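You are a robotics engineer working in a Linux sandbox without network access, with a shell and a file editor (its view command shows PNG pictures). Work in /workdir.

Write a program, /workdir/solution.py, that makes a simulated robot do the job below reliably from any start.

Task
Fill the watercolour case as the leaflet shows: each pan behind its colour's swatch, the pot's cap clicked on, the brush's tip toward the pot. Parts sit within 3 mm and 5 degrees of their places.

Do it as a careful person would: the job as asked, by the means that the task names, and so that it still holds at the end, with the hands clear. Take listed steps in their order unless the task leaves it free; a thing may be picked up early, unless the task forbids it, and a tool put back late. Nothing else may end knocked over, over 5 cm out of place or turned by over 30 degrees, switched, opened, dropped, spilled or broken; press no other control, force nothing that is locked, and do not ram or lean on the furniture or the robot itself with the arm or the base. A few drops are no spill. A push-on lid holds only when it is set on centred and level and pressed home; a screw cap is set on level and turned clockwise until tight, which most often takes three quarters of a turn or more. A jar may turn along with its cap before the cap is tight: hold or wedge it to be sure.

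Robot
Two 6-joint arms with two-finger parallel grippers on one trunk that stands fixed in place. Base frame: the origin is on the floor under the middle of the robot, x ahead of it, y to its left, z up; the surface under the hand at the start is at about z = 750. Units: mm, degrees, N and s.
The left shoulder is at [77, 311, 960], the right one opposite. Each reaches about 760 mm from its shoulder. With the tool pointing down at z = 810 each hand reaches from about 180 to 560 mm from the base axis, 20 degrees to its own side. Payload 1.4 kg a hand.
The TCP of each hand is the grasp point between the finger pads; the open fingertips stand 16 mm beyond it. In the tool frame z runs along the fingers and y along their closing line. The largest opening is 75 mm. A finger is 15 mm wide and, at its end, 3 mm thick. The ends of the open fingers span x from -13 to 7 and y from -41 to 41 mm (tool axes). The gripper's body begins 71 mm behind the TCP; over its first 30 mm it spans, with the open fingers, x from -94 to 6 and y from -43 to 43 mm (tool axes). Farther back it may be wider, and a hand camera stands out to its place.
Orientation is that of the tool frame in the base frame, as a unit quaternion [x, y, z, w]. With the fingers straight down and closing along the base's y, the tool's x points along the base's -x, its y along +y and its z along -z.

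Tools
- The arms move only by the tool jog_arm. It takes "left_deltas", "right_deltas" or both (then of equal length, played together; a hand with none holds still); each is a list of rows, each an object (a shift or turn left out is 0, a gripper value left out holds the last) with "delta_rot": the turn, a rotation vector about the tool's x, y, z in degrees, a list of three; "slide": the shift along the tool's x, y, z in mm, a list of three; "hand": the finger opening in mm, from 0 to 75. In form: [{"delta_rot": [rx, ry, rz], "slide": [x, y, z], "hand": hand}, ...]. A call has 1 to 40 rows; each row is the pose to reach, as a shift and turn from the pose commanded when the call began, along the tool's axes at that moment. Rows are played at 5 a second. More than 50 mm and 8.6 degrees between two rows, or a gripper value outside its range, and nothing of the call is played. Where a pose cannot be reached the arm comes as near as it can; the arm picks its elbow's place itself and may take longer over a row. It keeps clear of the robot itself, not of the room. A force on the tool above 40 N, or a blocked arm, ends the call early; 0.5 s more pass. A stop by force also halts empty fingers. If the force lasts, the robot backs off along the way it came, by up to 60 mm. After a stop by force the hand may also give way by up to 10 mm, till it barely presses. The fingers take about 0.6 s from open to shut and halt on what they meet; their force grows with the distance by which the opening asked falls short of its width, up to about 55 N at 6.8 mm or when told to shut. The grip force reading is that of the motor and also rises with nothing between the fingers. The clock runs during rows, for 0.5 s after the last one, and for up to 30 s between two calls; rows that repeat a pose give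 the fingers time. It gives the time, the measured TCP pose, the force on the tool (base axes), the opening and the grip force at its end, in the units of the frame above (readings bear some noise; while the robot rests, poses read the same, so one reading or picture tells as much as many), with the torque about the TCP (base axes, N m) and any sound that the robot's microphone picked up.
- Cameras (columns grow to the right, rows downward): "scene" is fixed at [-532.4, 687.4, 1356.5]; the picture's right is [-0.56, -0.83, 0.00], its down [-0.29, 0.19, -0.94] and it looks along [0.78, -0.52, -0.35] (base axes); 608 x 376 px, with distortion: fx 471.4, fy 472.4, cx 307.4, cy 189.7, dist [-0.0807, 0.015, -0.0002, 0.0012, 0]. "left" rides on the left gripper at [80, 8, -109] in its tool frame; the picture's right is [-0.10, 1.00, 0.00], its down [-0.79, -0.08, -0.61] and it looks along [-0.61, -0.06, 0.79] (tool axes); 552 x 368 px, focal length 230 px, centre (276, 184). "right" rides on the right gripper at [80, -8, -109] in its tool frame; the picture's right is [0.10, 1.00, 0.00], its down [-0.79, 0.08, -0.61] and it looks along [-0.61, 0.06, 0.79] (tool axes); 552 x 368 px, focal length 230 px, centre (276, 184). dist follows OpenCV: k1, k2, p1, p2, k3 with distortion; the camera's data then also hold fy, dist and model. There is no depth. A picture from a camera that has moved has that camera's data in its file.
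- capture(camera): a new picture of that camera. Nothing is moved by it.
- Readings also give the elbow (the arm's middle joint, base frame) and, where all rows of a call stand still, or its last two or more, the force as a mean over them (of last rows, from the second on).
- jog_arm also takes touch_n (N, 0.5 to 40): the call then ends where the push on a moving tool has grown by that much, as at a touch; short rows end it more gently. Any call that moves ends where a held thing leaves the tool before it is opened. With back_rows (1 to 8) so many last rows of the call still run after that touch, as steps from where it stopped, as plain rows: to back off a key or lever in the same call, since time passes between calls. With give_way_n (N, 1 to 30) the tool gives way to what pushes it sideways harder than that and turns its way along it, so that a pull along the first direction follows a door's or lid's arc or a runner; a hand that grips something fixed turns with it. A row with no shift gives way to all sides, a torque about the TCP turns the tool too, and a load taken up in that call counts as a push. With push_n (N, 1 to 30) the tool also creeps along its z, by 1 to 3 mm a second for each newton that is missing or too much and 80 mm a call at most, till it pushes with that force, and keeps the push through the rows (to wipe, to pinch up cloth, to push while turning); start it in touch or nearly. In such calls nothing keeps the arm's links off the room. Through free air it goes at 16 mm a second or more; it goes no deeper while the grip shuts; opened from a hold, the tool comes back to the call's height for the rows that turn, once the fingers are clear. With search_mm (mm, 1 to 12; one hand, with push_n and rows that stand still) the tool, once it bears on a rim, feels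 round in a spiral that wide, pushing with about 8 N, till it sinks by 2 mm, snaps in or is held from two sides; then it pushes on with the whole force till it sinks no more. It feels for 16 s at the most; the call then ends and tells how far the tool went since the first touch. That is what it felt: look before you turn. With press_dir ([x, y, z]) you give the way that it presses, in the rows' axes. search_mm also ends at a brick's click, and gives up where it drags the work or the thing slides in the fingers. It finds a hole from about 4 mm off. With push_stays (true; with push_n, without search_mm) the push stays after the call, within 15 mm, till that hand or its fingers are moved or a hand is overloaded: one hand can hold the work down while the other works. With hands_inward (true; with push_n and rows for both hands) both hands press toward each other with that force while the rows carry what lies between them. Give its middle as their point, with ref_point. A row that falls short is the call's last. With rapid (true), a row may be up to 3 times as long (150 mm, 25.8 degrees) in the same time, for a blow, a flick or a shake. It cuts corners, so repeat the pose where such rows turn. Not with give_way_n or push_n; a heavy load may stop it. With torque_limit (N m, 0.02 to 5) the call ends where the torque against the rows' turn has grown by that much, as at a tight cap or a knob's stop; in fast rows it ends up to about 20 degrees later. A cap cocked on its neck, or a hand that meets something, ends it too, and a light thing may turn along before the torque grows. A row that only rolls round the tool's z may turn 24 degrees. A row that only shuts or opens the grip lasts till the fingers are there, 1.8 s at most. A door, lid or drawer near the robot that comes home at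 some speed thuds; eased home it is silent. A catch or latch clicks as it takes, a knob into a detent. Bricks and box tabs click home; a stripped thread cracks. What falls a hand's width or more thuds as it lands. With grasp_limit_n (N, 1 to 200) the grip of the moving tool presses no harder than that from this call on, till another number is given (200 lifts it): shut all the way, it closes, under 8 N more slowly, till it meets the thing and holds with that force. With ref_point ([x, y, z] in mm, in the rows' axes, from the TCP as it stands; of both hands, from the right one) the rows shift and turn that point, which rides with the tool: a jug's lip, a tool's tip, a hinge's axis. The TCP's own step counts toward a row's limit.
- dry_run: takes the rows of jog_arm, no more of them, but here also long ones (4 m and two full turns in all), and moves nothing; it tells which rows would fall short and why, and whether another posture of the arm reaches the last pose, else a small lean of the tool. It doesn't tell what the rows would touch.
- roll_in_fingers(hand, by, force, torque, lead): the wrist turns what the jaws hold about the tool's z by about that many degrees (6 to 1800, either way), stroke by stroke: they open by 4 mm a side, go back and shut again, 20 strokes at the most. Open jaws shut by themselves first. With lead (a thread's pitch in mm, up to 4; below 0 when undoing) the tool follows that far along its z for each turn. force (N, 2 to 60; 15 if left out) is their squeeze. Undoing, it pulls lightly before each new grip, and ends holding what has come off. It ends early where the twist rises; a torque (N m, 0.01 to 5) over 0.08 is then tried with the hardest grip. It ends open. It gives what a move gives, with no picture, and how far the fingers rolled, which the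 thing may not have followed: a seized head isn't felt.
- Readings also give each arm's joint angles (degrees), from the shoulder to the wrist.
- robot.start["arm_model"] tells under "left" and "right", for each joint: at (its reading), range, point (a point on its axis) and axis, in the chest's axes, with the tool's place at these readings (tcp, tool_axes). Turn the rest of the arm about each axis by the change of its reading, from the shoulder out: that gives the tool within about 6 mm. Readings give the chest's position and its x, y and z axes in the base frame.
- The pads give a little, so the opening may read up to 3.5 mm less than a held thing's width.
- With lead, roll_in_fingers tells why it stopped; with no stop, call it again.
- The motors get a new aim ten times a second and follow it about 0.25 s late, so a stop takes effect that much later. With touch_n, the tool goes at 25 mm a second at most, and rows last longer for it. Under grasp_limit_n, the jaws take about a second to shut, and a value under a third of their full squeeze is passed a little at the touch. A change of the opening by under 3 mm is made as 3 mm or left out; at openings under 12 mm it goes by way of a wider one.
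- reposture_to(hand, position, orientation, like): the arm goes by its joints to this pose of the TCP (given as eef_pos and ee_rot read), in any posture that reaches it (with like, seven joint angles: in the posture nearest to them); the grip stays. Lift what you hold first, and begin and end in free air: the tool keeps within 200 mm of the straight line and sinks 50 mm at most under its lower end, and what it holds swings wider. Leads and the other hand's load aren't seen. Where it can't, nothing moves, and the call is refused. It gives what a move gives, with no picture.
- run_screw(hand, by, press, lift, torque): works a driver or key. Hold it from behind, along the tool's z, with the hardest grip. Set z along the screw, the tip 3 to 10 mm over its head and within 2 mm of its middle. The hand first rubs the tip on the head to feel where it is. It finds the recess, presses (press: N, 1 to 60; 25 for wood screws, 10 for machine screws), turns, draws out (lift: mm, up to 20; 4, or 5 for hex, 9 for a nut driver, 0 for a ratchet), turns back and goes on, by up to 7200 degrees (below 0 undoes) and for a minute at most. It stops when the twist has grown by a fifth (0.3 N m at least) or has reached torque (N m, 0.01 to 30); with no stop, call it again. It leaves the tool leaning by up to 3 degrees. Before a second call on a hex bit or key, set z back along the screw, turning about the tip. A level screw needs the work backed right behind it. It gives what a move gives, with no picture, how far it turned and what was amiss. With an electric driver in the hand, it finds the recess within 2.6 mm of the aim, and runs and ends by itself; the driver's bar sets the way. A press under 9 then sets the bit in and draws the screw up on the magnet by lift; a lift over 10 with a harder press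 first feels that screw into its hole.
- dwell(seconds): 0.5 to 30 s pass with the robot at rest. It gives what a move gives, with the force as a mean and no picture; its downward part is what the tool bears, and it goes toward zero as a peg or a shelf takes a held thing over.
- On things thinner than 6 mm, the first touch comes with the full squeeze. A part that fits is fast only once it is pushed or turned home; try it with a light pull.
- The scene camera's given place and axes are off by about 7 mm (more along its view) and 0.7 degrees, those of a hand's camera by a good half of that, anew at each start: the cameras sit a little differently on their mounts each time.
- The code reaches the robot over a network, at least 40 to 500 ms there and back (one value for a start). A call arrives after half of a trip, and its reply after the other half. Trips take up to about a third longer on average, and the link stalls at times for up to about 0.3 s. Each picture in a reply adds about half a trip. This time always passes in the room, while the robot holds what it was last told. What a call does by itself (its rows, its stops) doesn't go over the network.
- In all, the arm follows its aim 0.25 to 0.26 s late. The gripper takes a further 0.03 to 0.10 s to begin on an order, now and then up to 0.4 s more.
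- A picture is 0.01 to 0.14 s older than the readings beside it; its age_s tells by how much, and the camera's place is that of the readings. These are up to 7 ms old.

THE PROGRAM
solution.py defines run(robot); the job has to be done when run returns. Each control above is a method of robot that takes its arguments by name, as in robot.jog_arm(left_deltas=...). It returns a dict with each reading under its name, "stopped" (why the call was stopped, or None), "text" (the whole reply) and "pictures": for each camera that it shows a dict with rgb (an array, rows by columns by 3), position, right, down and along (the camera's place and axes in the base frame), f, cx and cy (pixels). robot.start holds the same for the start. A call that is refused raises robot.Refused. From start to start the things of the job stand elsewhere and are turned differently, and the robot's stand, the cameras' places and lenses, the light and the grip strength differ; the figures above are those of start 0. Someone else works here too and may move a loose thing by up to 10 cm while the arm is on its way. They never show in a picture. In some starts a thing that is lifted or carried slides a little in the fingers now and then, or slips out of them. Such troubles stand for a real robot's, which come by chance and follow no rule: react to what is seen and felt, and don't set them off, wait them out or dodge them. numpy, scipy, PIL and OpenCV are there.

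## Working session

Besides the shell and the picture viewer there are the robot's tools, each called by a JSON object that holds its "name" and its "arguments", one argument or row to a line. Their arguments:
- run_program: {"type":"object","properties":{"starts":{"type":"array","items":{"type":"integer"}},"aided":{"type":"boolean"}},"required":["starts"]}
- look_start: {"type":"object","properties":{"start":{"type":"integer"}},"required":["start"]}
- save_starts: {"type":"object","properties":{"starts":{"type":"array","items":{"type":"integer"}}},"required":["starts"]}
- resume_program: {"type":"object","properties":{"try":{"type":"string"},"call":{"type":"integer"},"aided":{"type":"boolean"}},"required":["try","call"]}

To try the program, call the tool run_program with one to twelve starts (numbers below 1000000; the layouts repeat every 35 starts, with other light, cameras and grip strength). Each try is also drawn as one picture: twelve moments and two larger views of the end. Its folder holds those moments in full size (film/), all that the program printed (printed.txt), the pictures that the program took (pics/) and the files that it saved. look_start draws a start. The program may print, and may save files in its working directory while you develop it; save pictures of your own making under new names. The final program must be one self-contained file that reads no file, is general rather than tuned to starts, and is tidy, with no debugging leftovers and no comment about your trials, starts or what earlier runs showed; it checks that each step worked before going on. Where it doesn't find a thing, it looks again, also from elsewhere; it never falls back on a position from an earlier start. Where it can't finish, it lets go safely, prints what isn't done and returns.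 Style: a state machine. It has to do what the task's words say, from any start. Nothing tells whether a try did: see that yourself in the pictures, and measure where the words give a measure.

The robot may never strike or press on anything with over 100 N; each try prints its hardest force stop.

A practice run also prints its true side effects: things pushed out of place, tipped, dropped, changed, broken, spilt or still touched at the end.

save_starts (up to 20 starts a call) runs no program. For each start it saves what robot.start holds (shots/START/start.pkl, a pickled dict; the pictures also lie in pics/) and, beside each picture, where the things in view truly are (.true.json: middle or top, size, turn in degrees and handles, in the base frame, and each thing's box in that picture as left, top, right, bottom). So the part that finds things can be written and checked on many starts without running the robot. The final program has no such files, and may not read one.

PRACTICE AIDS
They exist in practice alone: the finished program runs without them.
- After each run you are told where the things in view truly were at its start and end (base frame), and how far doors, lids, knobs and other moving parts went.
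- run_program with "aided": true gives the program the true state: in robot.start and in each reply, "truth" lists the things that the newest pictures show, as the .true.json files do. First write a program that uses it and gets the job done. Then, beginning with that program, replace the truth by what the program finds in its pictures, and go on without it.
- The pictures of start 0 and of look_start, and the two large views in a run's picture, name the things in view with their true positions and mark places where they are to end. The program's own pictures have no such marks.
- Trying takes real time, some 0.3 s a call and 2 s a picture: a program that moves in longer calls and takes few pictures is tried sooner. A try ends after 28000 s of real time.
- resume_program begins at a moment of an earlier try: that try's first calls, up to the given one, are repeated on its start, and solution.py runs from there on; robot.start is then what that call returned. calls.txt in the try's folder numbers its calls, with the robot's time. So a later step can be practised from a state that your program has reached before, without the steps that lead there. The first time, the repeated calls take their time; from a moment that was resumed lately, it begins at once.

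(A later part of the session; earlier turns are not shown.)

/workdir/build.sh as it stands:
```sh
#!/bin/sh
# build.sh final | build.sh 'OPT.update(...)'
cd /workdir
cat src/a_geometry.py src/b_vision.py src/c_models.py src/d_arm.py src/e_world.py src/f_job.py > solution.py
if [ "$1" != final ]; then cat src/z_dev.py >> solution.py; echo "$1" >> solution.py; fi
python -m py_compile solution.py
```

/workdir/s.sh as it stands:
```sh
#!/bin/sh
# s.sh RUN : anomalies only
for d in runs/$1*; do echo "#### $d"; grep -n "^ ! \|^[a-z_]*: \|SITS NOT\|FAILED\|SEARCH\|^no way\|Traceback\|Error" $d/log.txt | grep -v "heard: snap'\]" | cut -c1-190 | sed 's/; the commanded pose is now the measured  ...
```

```bash
cd /workdir && cat src/d_arm.py src/e_world.py; ./build.sh pass
```

```text
# ---------------------------------------------------------------- an arm

class Trouble(Exception):
    """A step did not go as planned."""


class Arm:
    """An arm's motion in the world's frame. Its readings are off, so it carries a model
    of their errors (joint offsets and a shift of its base), fitted to sightings of the case."""

    JOINTS = [0, 1, 3, 4, 5, 6]
    STRAIGHTEST_ELBOW, LONGEST_REACH, TRUNK_FRONT = 22, 620, 195
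    WRIST, HEEL = (-44, 0, -180), (-110, 0, -110)
    ERROR_SPREAD = np.array([6, 3, 3, 3, 3, 3, 25, 25, 25])
    SIGHTING_SPREAD = np.array([0.8, 0.8, 0.8, 0.2, 0.2, 0.2])

    def __init__(self, robot, name):
        self.robot, self.name, self.side = robot, name, 1 if name == "left" else -1
        model = robot.start["arm_model"][name]
        chest = pose(robot.start["chest position"], np.transpose(robot.start["chest axes"]))
        self.zero, self.limits, points, axes = (np.array(model[key], float)[self.JOINTS]
                                                for key in ("at", "range", "point", "axis"))
        self.limits[2, 0] = self.STRAIGHTEST_ELBOW
        self.points, self.axes = apply(chest, points), unit(axes @ chest[:3, :3].T)
        self.tool_at_zero = twist(untwist(chest @ pose(model["tcp"], np.transpose(model["tool_axes"]))))
        self.mount, self.cast = camera_mount(self.side), np.ones(3)
        self.error, self.trim, self.sightings = np.zeros(9), np.eye(4), []
        self.parked, self.measured, self.gripping, self.heard_snap = True, False, False, False
        self.take_readings(robot.start)

    def chain(self, joints):
        """The tool's pose at these joint angles, and its Jacobian."""
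        T, points, axes = np.eye(4), [], []
        for point, axis, angle in zip(self.points, self.axes, joints - self.zero):
            points.append(T[:3, :3] @ point + T[:3, 3])
            axes.append(T[:3, :3] @ axis)
            R = rotation(axis * angle)
            T = T @ pose(point - R @ point, R)
        T = T @ self.tool_at_zero
        return T, np.vstack([np.cross(axes, T[:3, 3] - points).T * RAD, np.transpose(axes)])

    def invert(self, T, joints):
        weights, last = np.array([1, 1, 1, 4, 4, 4]), np.inf
        for _ in range(40):
            reached, jacobian = self.chain(joints)
            miss, A = gap(reached, T) * weights, jacobian * weights[:, None]
            size = np.linalg.norm(miss)
            if size < 0.02 or abs(last - size) < 0.002 * size:
                break
            step = np.linalg.solve(A.T @ A + 0.02 * np.eye(6), A.T @ miss)
            joints, last = joints + step * min(1, 25 / np.abs(step).max()), size
            joints[2] = max(joints[2], self.STRAIGHTEST_ELBOW - 5)
        return joints, size < 0.3

    def predict(self, joints):
        return pose(self.error[6:]) @ self.chain(joints + self.error[:6])[0]

    @property
    def tool(self):
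        return self.trim @ self.predict(self.joints)

    @property
    def practised(self):
        return len(self.sightings) >= 3

    def solve(self, T):
        """The joint readings for a pose of the tool, and how many degrees they have to spare."""
        near_trunk = apply(T, [self.mount[:3, 3], self.HEEL])[:, 0].min() < self.TRUNK_FRONT
        T = pose(-self.error[6:]) @ T
        if near_trunk or np.linalg.norm(apply(T, self.WRIST) - self.points[1]) > self.LONGEST_REACH:
            return self.joints, -np.inf
        joints, reached = self.invert(T, np.array([20, 50, 70, 50, 90, 0.0]))
        joints = joints - self.error[:6]
        spare = np.minimum(joints - self.limits[:, 0], self.limits[:, 1] - joints)
        spare[2] /= 3
        return joints, spare.min() if reached else -np.inf

    def sighted(self, tool, exact):
        """Takes in where the tool was seen to be."""
        if exact:
            self.sightings = [(joints, T) for joints, T in self.sightings if np.abs(joints - self.joints).max() > 4]
            self.sightings.append((self.joints, tool))
            for _ in range(3):
                rows, misses = [np.diag(1 / self.ERROR_SPREAD)], [-self.error / self.ERROR_SPREAD]
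                for joints, T in self.sightings:
                    jacobian = np.c_[self.chain(joints + self.error[:6])[1], np.eye(6, 3)]
                    rows.append(jacobian / self.SIGHTING_SPREAD[:, None])
                    misses.append(gap(self.predict(joints), T) / self.SIGHTING_SPREAD)
                self.error = self.error + np.linalg.lstsq(np.vstack(rows), np.concatenate(misses), rcond=None)[0]
        self.trim = tool @ inverse(self.predict(self.joints))

    def take_readings(self, reply):
        name = self.name
        self.reading = pose(reply[name + "_eef_pos"], Rotation.from_quat(reply[name + "_ee_rot"]).as_matrix())
        self.joints = self.invert(self.reading, np.array(reply[name + "_joint angles"], float)[self.JOINTS])[0]
        self.opening = reply[name + "_grip_width"]

    def listen(self, reply):
        self.heard_snap |= any(sound in str(reply.get("heard")) for sound in ("snap", "click"))

    def jog(self, rows, **options):
        try:
            reply = self.robot.jog_arm(**{self.name + "_deltas": rows}, **options)
        except self.robot.Refused as refusal:
            raise Trouble(refusal) from None
        self.take_readings(reply)
        self.listen(reply)
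        if reply["stopped"] and "touch_n" not in options:
            raise Trouble(reply["stopped"])
        return reply

    def follow(self, stops, pace, opening=None):
        """Goes through poses given as the arm reads them, by at most `pace` a row."""
        poses = [self.reading]
        for stop in stops:
            last, step = poses[-1], untwist(inverse(poses[-1]) @ stop)
            count = 1 + int(max(np.linalg.norm(step[:3]) / pace, np.linalg.norm(step[3:]) / 7))
            poses += [last @ twist(step * (k + 1) / count) for k in range(count)]
        poses += poses[-1:] * 2
        hand = {} if opening is None else {"hand": float(opening)}
        for first in range(0, len(poses) - 1, 24):
            steps = [untwist(inverse(poses[first]) @ T) for T in poses[first + 1:first + 25]]
            self.jog([{"slide": step[:3].tolist(), "delta_rot": step[3:].tolist(), **hand} for step in steps])

    def joints_for(self, T):
        joints, spare = self.solve(inverse(self.trim) @ T)
        if spare < -1:
            raise Trouble("out of reach")
        return joints

    def move(self, T, pace=10, opening=None):
        """A short, straight move."""
        self.follow([self.chain(self.joints_for(T))[0]], pace, opening)

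    def lift(self, height, pace=10):
        """Goes straight up, as far as the arm reaches."""
        for share in (1, 0.7, 0.4):
            if self.solve(inverse(self.trim) @ raised(self.tool, share * height))[1] > -1:
                return self.move(raised(self.tool, share * height), pace)
        self.move(self.tool @ pose(-Z * height), pace)

    def travel(self, T, headroom, pace, opening=None):
        """A long move. `headroom` tells by how much a pose on the way has to be raised."""
        self.trim, self.parked = np.eye(4), False
        start, joints = self.tool, self.joints_for(T)
        count = 2 + int(max(distance(start, T) / 20, np.abs(joints - self.joints).max() / 5))
        shares = np.linspace(0, 1, count)
        route = [self.joints + share * (joints - self.joints) for share in shares]
        poses = [self.predict(joints) for joints in route]
        rises = np.array([start[2, 3] + share * (T[2, 3] - start[2, 3]) - P[2, 3] for share, P in zip(shares, poses)])
        extra = np.pad([headroom(raised(P, rise)) for P, rise in zip(poses, rises)], 1)
        rises += np.max([extra[:-2], extra[1:-1], extra[2:]], axis=0)
        stops = [raised(self.chain(joints)[0], rise) for joints, rise in zip(route, rises)]
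        self.follow(stops + [self.chain(joints)[0]], pace, opening)

    def push_down(self, force):
        """Presses down. The soft wrist would make a leaning hand slide ahead, so the push aims behind."""
        down = unit(-Z - 0.6 * self.tool[:3, 2] * (X + Y)) @ self.tool[:3, :3]
        if force <= 30:
            self.jog([{"slide": [0, 0, 0]}] * 8, push_n=force, press_dir=down.tolist())
        else:
            self.jog([{"slide": (down * depth).tolist()} for depth in range(1, 16)], touch_n=force - 30)

    def open(self, opening):
        self.gripping = False
        self.jog([{"hand": float(opening)}] * 2)

    def shut(self, force):
        self.gripping = True
        self.jog([{"hand": 0.0}] * 3, grasp_limit_n=force)

    def capture(self):
        reply = self.robot.capture(camera=self.name)
        self.listen(reply)
        return View(reply["pictures"][self.name], self.cast, self.tool, self.mount, self.opening)

    def measure_mount(self):
        """Finds where the camera sits on the hand, from the fingers' outlines."""
        views = []
        for opening in (14, 40, 75):
            self.open(opening)
            views.append(self.capture())
        tool = views[0].tool
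        for view in views:
            view.tool = tool
        result = fit(views, finger_edges, tool, (4, 4, 4, 0.3, 0.3, 0.3), reaches=(20, 14, 8, 4, 3, 2),
                     screens=lambda view: [])
        if result.quality > 0.5:
            self.mount, self.measured = inverse(result.pose) @ tool @ self.mount, True


# ---------------------------------------------------------------- what is known of the scene

Place = namedtuple("Place", "name shape seat")
PLACES = [Place(name + " pan", PANS[name], pose(SWATCHES[name] + POCKET_FROM_SWATCH)) for name in PAINTS] + [
    Place("water pot", POT, pose(RING)),
    Place("pot cap", CAP, pose(RING + Z * 36)),
    Place("brush", BRUSH, pose(BRUSH_SEAT, rotation(Z * -90)))]
PAN_PLACES, (POT_PLACE, CAP_PLACE, BRUSH_PLACE) = PLACES[:-3], PLACES[-3:]

# How far a part may be from a guess of its pose, if it lies ...
LYING = (10, 10, 0.6, 0.3, 0.3, 10)       # on a known level
ABOUT_LYING = (10, 10, 2, 1, 1, 10)       # the same, seen from a pose that is less well known
SEATED = (2, 2, 0.3, 0.3, 0.3, 3)         # in its place
UPRIGHT = (10, 10, 10, 0.5, 0.5, 10)      # on any level
ASKEW = (5, 5, 5, 12, 12, 10)             # anyhow
TUMBLED = (10, 10, 0.6, 0.3, 0.3, 10)     # on its side or its top, at a known height (along the world's axes)
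IN_HAND = (1, 0.5, 1.2, 1, 1.2, 1)        # between the fingers (y along their closing line, z up)
SLIPPED = (1, 0.7, 6, 1.5, 10, 1.5)       # the same, after a slip
TUMBLED_TILT = 35
TABLE_GLOW = np.array([1, 0.85, 0.65])    # the tint of the light on an upright face


class Thing:
    def __init__(self, shape, T):
        self.shape, self.pose = shape, T
        self.place = None                 # where it is seated
        self.sightings, self.colours = 0, []

    def is_like(self, shape):
        return type(self.shape) is type(shape)

    @property
    def tumbled(self):
        return self.is_like(PAN) and tilt(self.pose) > TUMBLED_TILT


def paint_colour(view, T):
    """A pan's paint as a share of its white rim's brightness; None if no even paint shows."""
    grid = apply(T, list(itertools.product(np.linspace(-14, 14, 9), np.linspace(-8, 8, 5), [PAN.face])))
    grid = grid[view.shows(grid, view.hand(), 0)]
    if len(grid) < 10:
        return None
    paint = view.sample(view.project(grid)[None])[0]
    across = [(x, side * y, PAN.face)
              for x in np.linspace(-16, 16, 9) for side in (1, -1) for y in np.linspace(11.5, 14, 6)]
    rim = view.sample(view.project(apply(T, across)).reshape(-1, 6, 2)).max(axis=1)
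    white = np.percentile(rim.mean(axis=1), 70)
    middle = np.median(paint, axis=0)
    even = np.percentile(np.abs(paint - middle).max(axis=1), 90) < 0.15 * white
    return middle / white if even else None


def colour_costs(colours):
    """How badly a pan's colour samples go with each paint. Glare adds white to a sample."""
    paints, costs = np.array(list(PAINTS.values())) / 225, []
    for colour in colours:
        glare = np.linspace(0, 0.8, 17)[:, None, None]
        misses = colour - (paints + glare * (1 - paints))
        brightness = misses.mean(axis=2)
        hue = np.square(misses - brightness[..., None]).sum(axis=2)
        costs.append(np.log1p((hue / 0.06 ** 2 + (brightness / 0.12) ** 2 + 4 * glare[..., 0]).min(axis=0) / 2))
    return np.mean(costs, axis=0)


def painted(view, shape, T):
    """The shape, for a pan in the paint that shows at that pose; None if there is no such paint."""
    if not isinstance(shape, Pan):
        return shape
    colour = paint_colour(view, T)
    return None if colour is None else PAN_PLACES[colour_costs([colour]).argmin()].shape


def tumbled_colour(views, shape, T):
    """The paint of a pan at a pose; None if the pictures do not bear out which way it faces.
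    Paint that does not face up is taken to be the shape's, until the pan is turned over."""
    rise, view = max(((unit(apply(inverse(T), view.camera[:3, 3]) - PAN.middle)[2], view) for view in views),
                     key=lambda option: abs(option[0]))
    colour, paint = paint_colour(view, T if rise > 0 else T @ PAN.overturned), 1 - shape.off_paint / WHITE
    if colour is None or abs(rise) < 0.2:
        return None
    white = colour.min() > 0.75
    if abs(90 - tilt(T)) < 90 - TUMBLED_TILT:
        lights = np.array([level * TABLE_GLOW ** share for level in np.linspace(0.5, 1.1, 7) for share in (0, 0.5, 1)])
        white = np.linalg.norm(lights - colour, axis=1).min() < np.linalg.norm(lights * paint - colour, axis=1).min()
    if white == (rise > 0):
        return None
    return colour if tilt(T) < TUMBLED_TILT else paint


class World:
    def __init__(self):
        self.case = self.ground = None
        self.things = []
        self.stands = []
        self.held, self.hold = None, None     # the part in the fingers, and its pose in the tool's frame

    def height(self, level):
        return self.case[2, 3] + level

    def over_case(self, T, margin=0):
        x, y, _ = apply(inverse(self.case), T[:3, 3])
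        return abs(x) < CASE_X + margin and abs(y) < CASE_Y + margin

    def seated(self, place):
        return next((thing for thing in self.things if thing.place is place), None)

    def parts(self, skip=None):
        return [(thing.pose, thing.shape.solid) for thing in self.things if thing not in (skip, self.held)]

    def obstacles(self, skip=None):
        return ([(self.ground, solid) for solid in GROUND] + self.stands + self.parts(skip)
                + [(self.case, solid) for solid in [CASE_FLOOR] + CASE_FRAME + CASE_FITTINGS])

    def screens(self, thing):
        """What may hide a part in the case from a camera."""
        return lambda view: view.hand() + self.parts(thing) + [(self.case, solid) for solid in CASE_FITTINGS]

    def spare_poses(self, thing, place):
        """Free spots for a part on the table before the mat, where both arms reach."""
        front = min(apply(self.ground, X * MAT_FRONT)[0], apply(self.case, CASE_FLOOR.corners)[:, 0].min() - 30)
        level = self.height(TABLE + thing.shape.lies_at[0])
        poses = [pose((front - back, y, level), place.seat[:3, :3])
                 for back in (32, 75) for y in (0, 70, -70, 140, -140)]
        return [T for T in poses if all(solid.clearance(apply(inverse(P) @ T, thing.shape.solid.skin)).min() > 22
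                                        for P, solid in self.parts(thing))]

    def clearance(self, tool, opening, skip):
        points = apply(tool, hand_points(opening))
        points = points[points[:, 2] < self.height(70)]
        return min(solid.clearance(apply(inverse(T), points)).min(initial=50) for T, solid in self.obstacles(skip))

    def headroom(self, tool):
        """By how much the hand and its load have to rise to pass over all things."""
        if self.case is None:
            return 0
        points, rise = apply(tool, hand_points(45)), 0
        if self.held:
            points = np.vstack([points, apply(tool @ self.hold, self.held.shape.solid.skin)])
        for T, solid in self.obstacles():
            local, top = apply(inverse(T), points)[:, :2], apply(T, solid.corners)[:, 2].max()
            low, high = solid.corners[:, :2].min(axis=0) - 10, solid.corners[:, :2].max(axis=0) + 10
            rise = (top + 6 - points[((local > low) & (local < high)).all(axis=1), 2]).max(initial=rise)
        return rise

    # ---- the case

    def fit_case(self, view, guess, slack):
        shift = guess @ inverse(guess if self.case is None else self.case)
        pans = [place for place in PAN_PLACES if self.seated(place)]
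        screens = [(guess, solid) for solid in CASE_FRAME + CASE_FITTINGS]
        screens += [(shift @ T, solid) for T, solid in self.parts()]
        if self.held:
            screens.append((view.tool @ self.hold, self.held.shape.solid))

        def edges(view, eye):
            return np.vstack([case_edges(eye)] + [moved(seat, pan.top_edges(apply(inverse(seat), eye), 3, 0.5))
                                                  for _, pan, seat in pans])

        return fit([view], edges, guess, slack, 12, (5, 4, 3, 2, 1.5), view.tool, lambda view: view.hand() + screens)

    def track_case(self, view):
        """Fits the case near where it is expected."""
        results = []
        for depth, roll in ((0, 0), (3, 0), (-3, 0), (0, 1), (0, -1)):
            nudge = view.camera @ twist((0, 0, depth, 0, 0, roll)) @ inverse(view.camera)
            results.append(self.fit_case(view, nudge @ self.case, (2.5, 2.5, 2.5, 0.6, 0.6, 0.6)))
            if not 0 < results[-1].quality < 0.8:
                break
        return max(results, key=lambda result: result.quality)

    def seek_case(self, view):
        """Fits the case wherever its colours show, be they swatches or seated pans."""
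        guess = guess_case(view)
        if guess is None or tilt(guess) > 15:
            return None
        results = [self.fit_case(view, guess @ pose(shift), (30, 30, 30, 5, 5, 5))
                   for shift in (np.zeros(3), -POCKET_FROM_SWATCH - PAN.height * Z)]
        return max(results, key=lambda result: result.quality)

    def anchor(self, arm, view):
        """Corrects the view's and the arm's pose by the case; tells whether enough of it shows."""
        result = self.track_case(view) if arm.practised else None
        if result is None or result.quality < 0.66:
            result = self.seek_case(view)
            if result is None or result.quality < 0.66 or result.support < 0.2:
                return False
            if self.case is None:
                self.case = self.ground = levelled(result.pose)
            elif arm.practised and (np.abs(gap(self.case, result.pose))[[0, 1, 5]] > (8, 8, 2.5)).any():
                self.shift_case(levelled(result.pose, self.height(0)))
        elif result.support < (0.04 if self.held else 0.1):
            return False
        view.tool = self.case @ inverse(result.pose) @ view.tool
        arm.sighted(view.tool, exact=result.support > 0.3)
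        return True

    def shift_case(self, case):
        for thing in self.things:
            if thing.place:
                thing.pose = case @ inverse(self.case) @ thing.pose
        self.case = case

    # ---- the parts

    def nearest_level(self, shape, T):
        """The height at which a loose part would lie, on the mat or the table."""
        heights = [self.height(level + lift) for level in (MAT, TABLE) for lift in shape.lies_at]
        return min(heights, key=lambda height: abs(height - T[2, 3]))

    def settle(self, view, shape, guess, search=0):
        """Fits a loose part: on the mat or the table if its size agrees with that, else anyhow."""
        free = locate([view], shape, guess, UPRIGHT, search=search)
        if free.quality < 0.3:
            return free
        askew = locate([view], shape, free.pose, ASKEW)
        if self.over_case(free.pose, 5):
            return askew
        height, face = self.nearest_level(shape, free.pose), view.project(apply(free.pose, Z * shape.face))
        guess = levelled(pose(view.on_plane(face[None], height + shape.face)[0], free.pose[:3, :3]), height)
        level = locate([view], shape, guess, LYING if view.anchored else ABOUT_LYING, reaches=(3, 2, 1.5))
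        return likelier(shape, level, askew, 0.1)

    def candidates(self, view, kind, levels, anywhere):
        """Fits of a kind of part to the patches in a picture, each with the part's shape."""
        seeds = [(painted(view, kind, seed), seed) for level in levels
                 for outline in outlines(view, kind, self.height(level + kind.face))
                 if distance(outline, view.camera) < 380 and (anywhere or not self.over_case(outline))
                 for seed in kind.seeds(outline)]
        return [(shape, self.settle(view, shape, seed)) for shape, seed in seeds if shape]

    def notice(self, view):
        """Takes in the parts that a picture shows standing upright beside the case."""
        for kind in (PAN, POT, CAP, BRUSH):
            level, taken = MAT + kind.lies_at[-1], []
            for shape, result in sorted(self.candidates(view, kind, [level], False), key=lambda c: -c[1].support):
                T = result.pose
                if (result.quality > shape.least_quality and result.support > 0.6 and tilt(T) < 3
                        and T[2, 3] < self.height(level + 4) and all(distance(T, other) > 18 for other in taken)):
                    taken.append(T)
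                    self.record(view, shape, levelled(T, self.nearest_level(shape, T)))

    def record(self, view, shape, T):
        colours = [paint_colour(view, T)] if isinstance(shape, Pan) else []
        if colours and colours[0] is None:
            return
        thing = next((t for t in self.things if t.is_like(shape) and distance(t.pose, T) < 18), None)
        if thing is None:
            thing = Thing(shape, T)
            self.things.append(thing)
        if not thing.place:
            thing.pose = alike(shape, T, thing.pose)
            thing.sightings += 1
            thing.colours += colours
        if shape is BRUSH and T[2, 3] > self.height(MAT + 12) and not self.stands:
            self.stands = [(T, solid) for solid in BRUSH.stands]

    def has_room(self, T, overlap):
        """Whether a pan might lie at that pose."""
        points = apply(T, np.vstack([PAN.solid.corners, PAN.middle]))
        solids = [(self.ground, solid) for solid in GROUND] + [(self.case, CASE_FLOOR)] + self.parts()
        return (points[:, 2].min() < self.height(30)
                and all(solid.clearance(apply(inverse(P), points)).min() > -overlap for P, solid in solids))

    def discover(self, views, shape):
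        """Takes in parts of a shape however and wherever they lie, if two pictures agree on them."""
        is_pan = isinstance(shape, Pan)
        if is_pan:
            seeds = [T for T in tumbled_poses(*views) if self.has_room(T, 7)]
        else:
            seeds = [result.pose for view in views for _, result in self.candidates(view, shape, (0, 20), True)]
        edges = shape.tumbled_edges if is_pan else shape.edges
        results = [fit(views, edges, T, ASKEW, reaches=(6, 4, 3, 2, 2), screens=self.screens(None)) for T in seeds]
        for result in sorted(results, key=lambda result: -result.score):
            if result.quality < 0.65 or result.support < 1.2:
                continue
            thing = Thing(shape, result.pose)
            if not is_pan:
                return self.things.append(thing)
            thing.colours = [tumbled_colour(views, shape, result.pose)]
            if thing.colours[0] is not None and self.has_room(result.pose, 3):
                self.things.append(thing)

    def thing_for(self, place):
        """The loose part that belongs in a place, if it is known."""
        loose = [thing for thing in self.things if thing.is_like(place.shape) and not thing.place]
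        if not isinstance(place.shape, Pan) or not loose:
            return max(loose, key=lambda thing: thing.sightings, default=None)
        empty = [k for k, other in enumerate(PAN_PLACES) if not self.seated(other)]
        costs = np.transpose([colour_costs(thing.colours)[empty] for thing in loose])
        _, choices = linear_sum_assignment(np.c_[costs, np.full((len(empty),) * 2, 2.0)])
        choice = choices[[PAN_PLACES[k].name for k in empty].index(place.name)]
        return loose[choice] if choice < len(loose) else None
```

{"name": "run_program", "arguments": {
  "starts": [106,107,109,112,122,127],
  "aided": true
}}

```text
start 106: the program ran to its end; ended at 1540 s after 690 calls; force stops 0; side effects: none; picture: runs/021_start106/film.png
truly, at the start (base frame, mm): yellow paint pan middle [570.0, -195.0, 769.0], turned -93.0 degrees; beige paint pan middle [490.0, 262.0, 769.0], turned -89.0 degrees; orange paint pan middle [493.0, -348.0, 769.0], turned 13.0 degrees; red paint pan middle [570.0, 329.0, 769.0], turned -83.0 degrees; pink paint pan middle [490.0, 195.0, 769.0], turned -100.0 degrees; purple paint pan middle [570.0, -262.0, 769.0], turned -82.0 degrees; blue paint pan middle [570.0, 262.0, 769.0], turned -94.0 degrees; teal paint pan middle [570.0, -329.0, 769.0], turned -92.0 degrees; green paint pan middle [490.0, -195.0, 769.0], turned -88.0 degrees; brown paint pan middle [570.0, 195.0, 769.0], turned -84.0 degrees; grey paint pan middle [490.0, -262.0, 769.0], turned -98.0 degrees; black paint pan middle [490.0, 329.0, 769.0], turned -99.0 degrees; water pot middle [660.0, -215.0, 782.0], turned -90.0 degrees; mop brush middle [670.0, 257.0, 778.0], turned 54.0 degrees; pot cap middle [660.0, -300.0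, 767.0], turned -90.0 degrees; blue t-shirt middle [442.0, 791.0, 760.0], its own corners (two of the hem, then the upper outer ends) [[242.0, 942.0, 752.0], [265.0, 630.0, 752.0], [555.0, 579.0, 754.0], [539.0, 964.0, 751.0]], the middle of its top edge [550.0, 791.0, 752.0], 56% lying open
truly, at the end (base frame, mm): yellow paint pan middle [594.0, 113.0, 777.0], turned -90.0 degrees; beige paint pan middle [595.0, 81.0, 777.0], turned -90.0 degrees; orange paint pan middle [595.0, 49.0, 777.0], turned -90.0 degrees; red paint pan middle [594.0, 17.0, 777.0], turned -90.0 degrees; pink paint pan middle [595.0, -15.0, 777.0], turned -90.0 degrees; purple paint pan middle [594.0, -47.0, 777.0], turned -90.0 degrees; blue paint pan middle [524.0, 113.0, 777.0], turned -90.0 degrees; teal paint pan middle [524.0, 81.0, 777.0], turned -90.0 degrees; green paint pan middle [524.0, 49.0, 777.0], turned -90.0 degrees; brown paint pan middle [525.0, 17.0, 777.0], turned -90.0 degrees; grey paint pan middle [524.0, -15.0, 777.0], turned -90.0 degrees; black paint pan middle [524.0, -47.0, 777.0], turned -90.0 degrees; water pot middle [596.0, -101.0, 790.0], turned -96.0 degrees; mop brush middle [640.0, -6.0, 786.0], turned 0.0 degrees; pot cap middle [596.0, -101.0, 811.0], turned -32.0 degrees
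Not done: brush
calls 690 pics 264 cpu 179 troubles 0

start 107: the program ran to its end; ended at 838 s after 469 calls; force stops 0; side effects: none; picture: runs/021_start107/film.png
truly, at the start (base frame, mm): yellow paint pan middle [520.0, -345.0, 769.0], turned -93.0 degrees; beige paint pan middle [440.0, 112.0, 769.0], turned -89.0 degrees; orange paint pan middle [440.0, -479.0, 769.0], turned -87.0 degrees; red paint pan middle [505.0, 169.0, 769.0], turned 160.0 degrees; pink paint pan middle [440.0, 45.0, 769.0], turned -100.0 degrees; purple paint pan middle [520.0, -412.0, 769.0], turned -82.0 degrees; blue paint pan middle [520.0, 112.0, 769.0], turned -94.0 degrees; teal paint pan middle [520.0, -479.0, 769.0], turned -92.0 degrees; green paint pan middle [428.0, -332.0, 769.0], turned 105.0 degrees; brown paint pan middle [520.0, 45.0, 769.0], turned -84.0 degrees; grey paint pan middle [427.0, -395.0, 769.0], turned 59.0 degrees; black paint pan middle [440.0, 179.0, 769.0], turned -99.0 degrees; water pot middle [610.0, -365.0, 782.0], turned -90.0 degrees; mop brush middle [620.0, 107.0, 778.0], turned 54.0 degrees; pot cap middle [610.0, -450.0, 767.0], turned -90.0 degrees; watercolour case middle [520.0, -150.0, 775.0], turned -90.0 degrees
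truly, at the end (base frame, mm): yellow paint pan middle [544.0, -37.0, 777.0], turned -90.0 degrees; beige paint pan middle [544.0, -69.0, 777.0], turned -90.0 degrees; orange paint pan middle [544.0, -101.0, 777.0], turned -90.0 degrees; red paint pan middle [544.0, -133.0, 777.0], turned 90.0 degrees; pink paint pan middle [544.0, -165.0, 777.0], turned -90.0 degrees; purple paint pan middle [544.0, -197.0, 777.0], turned -90.0 degrees; blue paint pan middle [474.0, -37.0, 777.0], turned -90.0 degrees; teal paint pan middle [474.0, -69.0, 777.0], turned -90.0 degrees; green paint pan middle [474.0, -101.0, 777.0], turned 90.0 degrees; brown paint pan middle [474.0, -133.0, 777.0], turned -90.0 degrees; grey paint pan middle [474.0, -165.0, 777.0], turned 90.0 degrees; black paint pan middle [474.0, -197.0, 777.0], turned -90.0 degrees; water pot middle [546.0, -251.0, 790.0], turned -61.0 degrees; mop brush middle [590.0, -157.0, 786.0], turned 180.0 degrees; pot cap middle [546.0, -251.0, 811.0], turned -56.0 degrees; blue t-shirt middle [392.0, 641.0, 760.0], its own corners (two of the hem, then the upper outer ends) [[192.0, 792.0, 752.0], [215.0, 480.0, 752.0], [505.0, 429.0, 754.0], [489.0, 814.0, 751.0]], the middle of its top edge [500.0, 641.0, 752.0], 56% lying open
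The case is filled.
calls 469 pics 192 cpu 93 troubles 0

start 109: the program ran to its end; ended at 743 s after 492 calls; force stops 0; side effects: none; picture: runs/021_start109/film.png
truly, at the start (base frame, mm): yellow paint pan middle [506.0, -145.0, 769.0], turned -3.0 degrees; beige paint pan middle [440.0, 312.0, 769.0], turned -89.0 degrees; orange paint pan middle [440.0, -279.0, 769.0], turned -87.0 degrees; red paint pan middle [520.0, 379.0, 769.0], turned -83.0 degrees; pink paint pan middle [440.0, 245.0, 769.0], turned -100.0 degrees; purple paint pan middle [520.0, -212.0, 769.0], turned -82.0 degrees; blue paint pan middle [520.0, 312.0, 769.0], turned -94.0 degrees; teal paint pan middle [520.0, -279.0, 769.0], turned -92.0 degrees; green paint pan middle [453.0, -129.0, 769.0], turned 76.0 degrees; brown paint pan middle [520.0, 245.0, 769.0], turned -84.0 degrees; grey paint pan middle [440.0, -212.0, 769.0], turned -98.0 degrees; black paint pan middle [440.0, 379.0, 769.0], turned -99.0 degrees; water pot middle [610.0, -165.0, 782.0], turned -90.0 degrees; mop brush middle [620.0, 307.0, 778.0], turned 54.0 degrees; pot cap middle [610.0, -250.0, 767.0], turned -90.0 degrees; blue t-shirt middle [392.0, 841.0, 760.0], its own corners (two of the hem, then the upper outer ends) [[192.0, 992.0, 752.0], [215.0, 680.0, 752.0], [505.0, 629.0, 754.0], [489.0, 1014.0, 751.0]], the middle of its top edge [500.0, 841.0, 752.0], 56% lying open
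truly, at the end (base frame, mm): yellow paint pan middle [544.0, 163.0, 777.0], turned -90.0 degrees; beige paint pan middle [545.0, 131.0, 777.0], turned -90.0 degrees; orange paint pan middle [544.0, 99.0, 777.0], turned -90.0 degrees; red paint pan middle [545.0, 67.0, 777.0], turned -90.0 degrees; pink paint pan middle [544.0, 35.0, 777.0], turned -90.0 degrees; purple paint pan middle [544.0, 3.0, 777.0], turned -90.0 degrees; blue paint pan middle [475.0, 163.0, 777.0], turned -90.0 degrees; teal paint pan middle [474.0, 131.0, 777.0], turned -90.0 degrees; green paint pan middle [475.0, 99.0, 777.0], turned 90.0 degrees; brown paint pan middle [474.0, 67.0, 777.0], turned -90.0 degrees; grey paint pan middle [475.0, 35.0, 777.0], turned -90.0 degrees; black paint pan middle [474.0, 2.0, 777.0], turned -90.0 degrees; water pot middle [547.0, -51.0, 790.0], turned -97.0 degrees; mop brush middle [590.0, 42.0, 786.0], turned 0.0 degrees; pot cap middle [547.0, -51.0, 811.0], turned -63.0 degrees
The case is filled.
calls 492 pics 200 cpu 94 troubles 0

start 112: the program ran to its end; ended at 1030 s after 513 calls; force stops 0; side effects: none; picture: runs/021_start112/film.png
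truly, at the start (base frame, mm): yellow paint pan middle [520.0, -245.0, 769.0], turned -93.0 degrees; beige paint pan middle [440.0, 212.0, 769.0], turned -89.0 degrees; orange paint pan middle [440.0, -379.0, 769.0], turned -87.0 degrees; red paint pan middle [510.0, 286.0, 769.0], turned -51.0 degrees; pink paint pan middle [423.0, 136.0, 769.0], turned 69.0 degrees; purple paint pan middle [520.0, -312.0, 769.0], turned -82.0 degrees; blue paint pan middle [520.0, 212.0, 769.0], turned -94.0 degrees; teal paint pan middle [500.0, -396.0, 769.0], turned 92.0 degrees; green paint pan middle [440.0, -245.0, 769.0], turned -88.0 degrees; brown paint pan middle [520.0, 145.0, 769.0], turned -84.0 degrees; grey paint pan middle [440.0, -312.0, 769.0], turned -98.0 degrees; black paint pan middle [440.0, 279.0, 769.0], turned -99.0 degrees; water pot middle [610.0, -265.0, 782.0], turned -90.0 degrees; mop brush middle [620.0, 207.0, 778.0], turned 54.0 degrees; pot cap middle [610.0, -350.0, 767.0], turned -90.0 degrees; blue t-shirt middle [392.0, 741.0, 760.0], its own corners (two of the hem, then the upper outer ends) [[192.0, 892.0, 752.0], [215.0, 580.0, 752.0], [504.0, 529.0, 754.0], [489.0, 914.0, 751.0]], the middle of its top edge [500.0, 742.0, 752.0], 56% lying open
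truly, at the end (base frame, mm): yellow paint pan middle [544.0, 63.0, 777.0], turned -90.0 degrees; beige paint pan middle [545.0, 31.0, 777.0], turned -90.0 degrees; orange paint pan middle [545.0, -1.0, 777.0], turned -90.0 degrees; red paint pan middle [544.0, -33.0, 777.0], turned -90.0 degrees; pink paint pan middle [545.0, -65.0, 777.0], turned 90.0 degrees; purple paint pan middle [544.0, -97.0, 777.0], turned -90.0 degrees; blue paint pan middle [475.0, 63.0, 777.0], turned -90.0 degrees; teal paint pan middle [475.0, 31.0, 777.0], turned 90.0 degrees; green paint pan middle [475.0, -1.0, 777.0], turned -90.0 degrees; brown paint pan middle [474.0, -33.0, 777.0], turned -90.0 degrees; grey paint pan middle [475.0, -65.0, 777.0], turned -90.0 degrees; black paint pan middle [474.0, -97.0, 777.0], turned -90.0 degrees; water pot middle [546.0, -150.0, 790.0], turned -91.0 degrees; mop brush middle [590.0, -59.0, 786.0], turned 0.0 degrees; pot cap middle [546.0, -150.0, 811.0], turned -65.0 degrees; blue t-shirt middle [392.0, 741.0, 760.0], its own corners (two of the hem, then the upper outer ends) [[192.0, 892.0, 752.0], [215.0, 580.0, 752.0], [504.0, 529.0, 754.0], [489.0, 914.0, 751.0]], the middle of its top edge [500.0, 742.0, 752.0], 56% lying open
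The case is filled.
calls 513 pics 205 cpu 95 troubles 0

start 122: the program ran to its end; ended at 761 s after 498 calls; force stops 0; side effects: none; picture: runs/021_start122/film.png
truly, at the start (base frame, mm): yellow paint pan middle [570.0, -195.0, 769.0], turned -93.0 degrees; beige paint pan middle [480.0, 258.0, 769.0], turned -165.0 degrees; orange paint pan middle [490.0, -329.0, 769.0], turned -87.0 degrees; red paint pan middle [561.0, 330.0, 769.0], turned -159.0 degrees; pink paint pan middle [490.0, 195.0, 769.0], turned -100.0 degrees; purple paint pan middle [570.0, -262.0, 769.0], turned -82.0 degrees; blue paint pan middle [577.0, 269.0, 769.0], turned 148.0 degrees; teal paint pan middle [570.0, -329.0, 769.0], turned -92.0 degrees; green paint pan middle [490.0, -195.0, 769.0], turned -88.0 degrees; brown paint pan middle [570.0, 195.0, 769.0], turned -84.0 degrees; grey paint pan middle [490.0, -262.0, 769.0], turned -98.0 degrees; black paint pan middle [490.0, 329.0, 769.0], turned -99.0 degrees; water pot middle [666.0, -222.0, 782.0], turned 177.0 degrees; mop brush middle [670.0, 257.0, 778.0], turned 55.0 degrees; pot cap middle [660.0, -300.0, 767.0], turned -90.0 degrees; blue t-shirt middle [442.0, 791.0, 760.0], its own corners (two of the hem, then the upper outer ends) [[242.0, 942.0, 752.0], [265.0, 630.0, 752.0], [555.0, 579.0, 754.0], [539.0, 964.0, 751.0]], the middle of its top edge [550.0, 791.0, 752.0], 56% lying open
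truly, at the end (base frame, mm): yellow paint pan middle [594.0, 113.0, 777.0], turned -90.0 degrees; beige paint pan middle [595.0, 81.0, 777.0], turned -90.0 degrees; orange paint pan middle [595.0, 49.0, 777.0], turned -90.0 degrees; red paint pan middle [594.0, 17.0, 777.0], turned -90.0 degrees; pink paint pan middle [594.0, -15.0, 777.0], turned -90.0 degrees; purple paint pan middle [595.0, -48.0, 777.0], turned -90.0 degrees; blue paint pan middle [525.0, 113.0, 777.0], turned 90.0 degrees; teal paint pan middle [525.0, 81.0, 777.0], turned -90.0 degrees; green paint pan middle [525.0, 49.0, 777.0], turned -90.0 degrees; brown paint pan middle [524.0, 17.0, 777.0], turned -90.0 degrees; grey paint pan middle [525.0, -15.0, 777.0], turned -90.0 degrees; black paint pan middle [524.0, -48.0, 777.0], turned -90.0 degrees; water pot middle [597.0, -101.0, 790.0], turned 166.0 degrees; mop brush middle [640.0, -8.0, 786.0], turned 180.0 degrees; pot cap middle [597.0, -101.0, 811.0], turned -45.0 degrees
The case is filled.
calls 498 pics 199 cpu 85 troubles 0

start 127: the program ran to its end; ended at 899 s after 596 calls; force stops 0; side effects: none; picture: runs/021_start127/film.png
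truly, at the start (base frame, mm): yellow paint pan middle [570.0, -245.0, 769.0], turned -93.0 degrees; beige paint pan middle [490.0, 212.0, 769.0], turned -89.0 degrees; orange paint pan middle [488.0, -364.0, 769.0], turned -55.0 degrees; red paint pan middle [570.0, 279.0, 769.0], turned -83.0 degrees; pink paint pan middle [490.0, 145.0, 769.0], turned -100.0 degrees; purple paint pan middle [570.0, -312.0, 769.0], turned -82.0 degrees; blue paint pan middle [575.0, 224.0, 769.0], turned -116.0 degrees; teal paint pan middle [570.0, -379.0, 769.0], turned -92.0 degrees; green paint pan middle [497.0, -225.0, 769.0], turned -81.0 degrees; brown paint pan middle [570.0, 145.0, 769.0], turned -84.0 degrees; grey paint pan middle [490.0, -312.0, 769.0], turned -98.0 degrees; black paint pan middle [490.0, 279.0, 769.0], turned -99.0 degrees; water pot middle [660.0, -265.0, 782.0], turned -90.0 degrees; mop brush middle [670.0, 207.0, 778.0], turned 53.0 degrees; pot cap middle [660.0, -350.0, 767.0], turned -90.0 degrees; blue t-shirt middle [442.0, 741.0, 760.0], its own corners (two of the hem, then the upper outer ends) [[242.0, 892.0, 752.0], [265.0, 580.0, 752.0], [555.0, 529.0, 754.0], [539.0, 914.0, 751.0]], the middle of its top edge [550.0, 741.0, 752.0], 56% lying open
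truly, at the end (base frame, mm): yellow paint pan middle [595.0, 63.0, 777.0], turned -90.0 degrees; beige paint pan middle [594.0, 31.0, 777.0], turned -90.0 degrees; orange paint pan middle [595.0, -1.0, 777.0], turned -90.0 degrees; red paint pan middle [595.0, -33.0, 777.0], turned -90.0 degrees; pink paint pan middle [595.0, -65.0, 777.0], turned -90.0 degrees; purple paint pan middle [595.0, -98.0, 777.0], turned -90.0 degrees; blue paint pan middle [525.0, 63.0, 777.0], turned -90.0 degrees; teal paint pan middle [525.0, 31.0, 777.0], turned -90.0 degrees; green paint pan middle [525.0, -1.0, 777.0], turned -90.0 degrees; brown paint pan middle [524.0, -33.0, 777.0], turned -90.0 degrees; grey paint pan middle [525.0, -65.0, 777.0], turned -90.0 degrees; black paint pan middle [525.0, -98.0, 777.0], turned -90.0 degrees; water pot middle [597.0, -151.0, 790.0], turned -116.0 degrees; mop brush middle [640.0, -58.0, 786.0], turned 180.0 degrees; pot cap middle [597.0, -151.0, 811.0], turned -38.0 degrees; blue t-shirt middle [442.0, 741.0, 760.0], its own corners (two of the hem, then the upper outer ends) [[242.0, 892.0, 752.0], [265.0, 580.0, 752.0], [555.0, 529.0, 754.0], [539.0, 914.0, 751.0]], the middle of its top edge [550.0, 741.0, 752.0], 56% lying open
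The case is filled.
calls 596 pics 241 cpu 103 troubles 0
```

```bash
cd /workdir && ./s.sh 021 && grep -n "PLAN brush" runs/021_start106/log.txt | head -3
```

```text
#### runs/021_start106
43: ! case shifted [11.48  1.41  0.    0.    0.    0.71]
47:   #64 none q0.61 s0.21 RELOC FAILED [-168.8 9.6 -18.0 -3.3] t0 q0.19/0.13 fz-17.1 miss [-1.7 -1.0 45.8] err[5.2 -71.4 0.6]
55: ! case shifted [-11.48  -1.14   0.     0.     0.    -0.68]
307:   #534 A0.3 q0.94 s0.53 SITS NOT brush [-3.2 0.6 0.1 0.0 0.0 -0.3] q0.80/0.49 seated 0.49 askew 0.52 err[0.6 0.7 0.1] TILT90
308:   #536 A1.4 q0.92 s0.42 SITS NOT brush [-3.0 0.5 0.2 0.0 -0.1 -0.4] q0.71/0.44 seated 0.44 askew 0.50 err[0.5 0.5 0.2] TILT90
312:   #543 A1.2 q0.87 s0.38 RELOC FAILED [71.9 -11.3 15.6 -90.3] t1 q0.75/0.38 fz15.8 miss [-1.1 -1.5 14.9] err[1.9 -5.3 -1.8] TILT90
313:pick: the part has gone
315:== SEARCH brush #544 t 1078.0
318: ! searched brush [69 -5 18 0 0 -90] true ([640.0, -6.0, 786.0], 0.0, 90) err[-0.7 0.6 0.9] TILT90
322:   #558 A3.6 q0.84 s0.37 RELOC FAILED [71.2 -10.4 16.6 -90.1] t0 q0.77/0.38 fz17.2 miss [-2.7 0.9 14.1] err[1.2 -4.4 -0.8] TILT90
323:pick: the part has gone
325:== SEARCH brush #559 t 1129.8
330: ! searched brush [70 -5 18 0 0 -90] true ([640.0, -6.0, 786.0], 0.0, 90) err[-0.5 0.5 0.8] TILT90
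334:   #577 A1.9 q0.85 s0.36 RELOC FAILED [71.6 -10.8 16.0 -90.2] t0 q0.77/0.40 fz16.7 miss [-2.8 1.2 12.9] err[1.6 -4.8 -1.4] TILT90
335:pick: the part has gone
337:== SEARCH brush #578 t 1188.8
344: ! searched brush [69 -5 18 0 0 -90] true ([640.0, -6.0, 786.0], 0.0, 90) err[-1.0 0.6 1.1] TILT90
349:   #602 A0.6 q0.84 s0.28 RELOC FAILED [71.7 -11.8 15.5 -90.5] t1 q0.73/0.39 fz16.1 miss [-0.8 -0.5 0.8] err[1.7 -5.8 -1.9] TILT90
350:pick: the part has gone
352:== SEARCH brush #603 t 1261.5
355: ! searched brush [70 -5 18 0 0 -90] true ([640.0, -6.0, 786.0], 0.0, 90) err[-0.4 0.6 0.7] TILT90
360:   #619 A1.3 q0.86 s0.30 RELOC FAILED [71.4 -11.2 16.2 -90.3] t1 q0.60/0.34 fz16.3 miss [-0.1 0.0 0.2] err[1.4 -5.2 -1.2] TILT90
361:pick: the part has gone
363:== SEARCH brush #620 t 1315.7
368: ! searched brush [69 -5 18 0 0 -90] true ([640.0, -6.0, 786.0], 0.0, 90) err[-0.6 0.5 0.8] TILT90
373:   #640 A2.0 q0.83 s0.27 RELOC FAILED [71.1 -11.1 16.5 -90.1] t0 q0.64/0.35 fz17.1 miss [0.2 -1.3 -1.4] err[1.1 -5.1 -0.9] TILT90
374:pick: the part has gone
376:== SEARCH brush #641 t 1381.1
383: ! searched brush [69 -5 18 0 0 -90] true ([640.0, -6.0, 786.0], 0.0, 90) err[-0.8 0.6 1.0] TILT90
387:   #663 A1.4 q0.88 s0.38 RELOC FAILED [71.3 -10.4 16.8 -90.0] t0 q0.76/0.38 fz17.5 miss [-0.3 -1.7 13.2] err[1.3 -4.4 -0.6] TILT90
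388:pick: the part has gone
390:== SEARCH brush #664 t 1453.3
393: ! searched brush [69 -5 18 0 0 -90] true ([640.0, -6.0, 786.0], 0.0, 90) err[-0.7 0.6 0.9] TILT90
398:   #680 A2.8 q0.82 s0.31 RELOC FAILED [71.1 -10.5 16.7 -90.1] t0 q0.60/0.33 fz16.9 miss [-0.4 -1.2 0.7] err[1.1 -4.5 -0.7] TILT90
399:pick: the part has gone
#### runs/021_start107
#### runs/021_start109
#### runs/021_start112
67:put: out of reach
71:put: out of reach
122:pick: out of reach
136:   #218 A4.3 q0.81 s0.12 RELOC FAILED [-151.6 41.3 -17.6 -0.2] t0 q0.93/0.80 fz-17.9 miss [-3.3 2.9 -1.5] err[4.3 1.3 1.0]
137:pick: the part has gone
139:== SEARCH pink pan #219 t 431.0
141: ! searched pink pan [-156 41 -19 0 0 0] true ([364.0, -10.0, 759.0], 90.0, 0) err[-0.5 0.6 0.0]
215:   #350 A3.0 q0.86 s0.47 RELOC FAILED [0.2 195.2 -8.6 6.0] t0 q0.04/0.02 fz-8.7 miss [0.2 2.4 49.7] err[-61.8 17.2 0.0]
#### runs/021_start122
#### runs/021_start127
80:   #124 A8.2 q0.74 s0.14 RELOC FAILED [-82.7 -313.7 -12.0 34.9] t1 q1.00/0.90 fz-5.4 miss [6.5 3.8 2.7] err[-0.7 0.4 -3.4]
81:pick: the part has gone
83:== SEARCH orange pan #125 t 190.3
85: ! searched orange pan [-82 -313 -9 0 0 35] true ([488.0, -364.0, 769.0], -55.0, 0) err[0.2 1.0 0.0]
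112:   #177 A3.1 q0.78 s0.24 RELOC FAILED [-156.8 53.0 -18.7 -1.3] t0 q0.95/0.82 fz-19.0 miss [1.0 -1.5 46.8] err[45.2 -63.0 -0.1]
291:== PLAN brush left cost 1.7 pitch 4 open 24  -10.0 24.0 48.0 cpu 8.6
309:== PLAN brush left cost 2.6 pitch 14 open 24  -35.0 32.0 40.0 cpu 7.5
319:== PLAN brush left cost 2.6 pitch 14 open 24  -35.0 32.0 40.0 cpu 8.7
```

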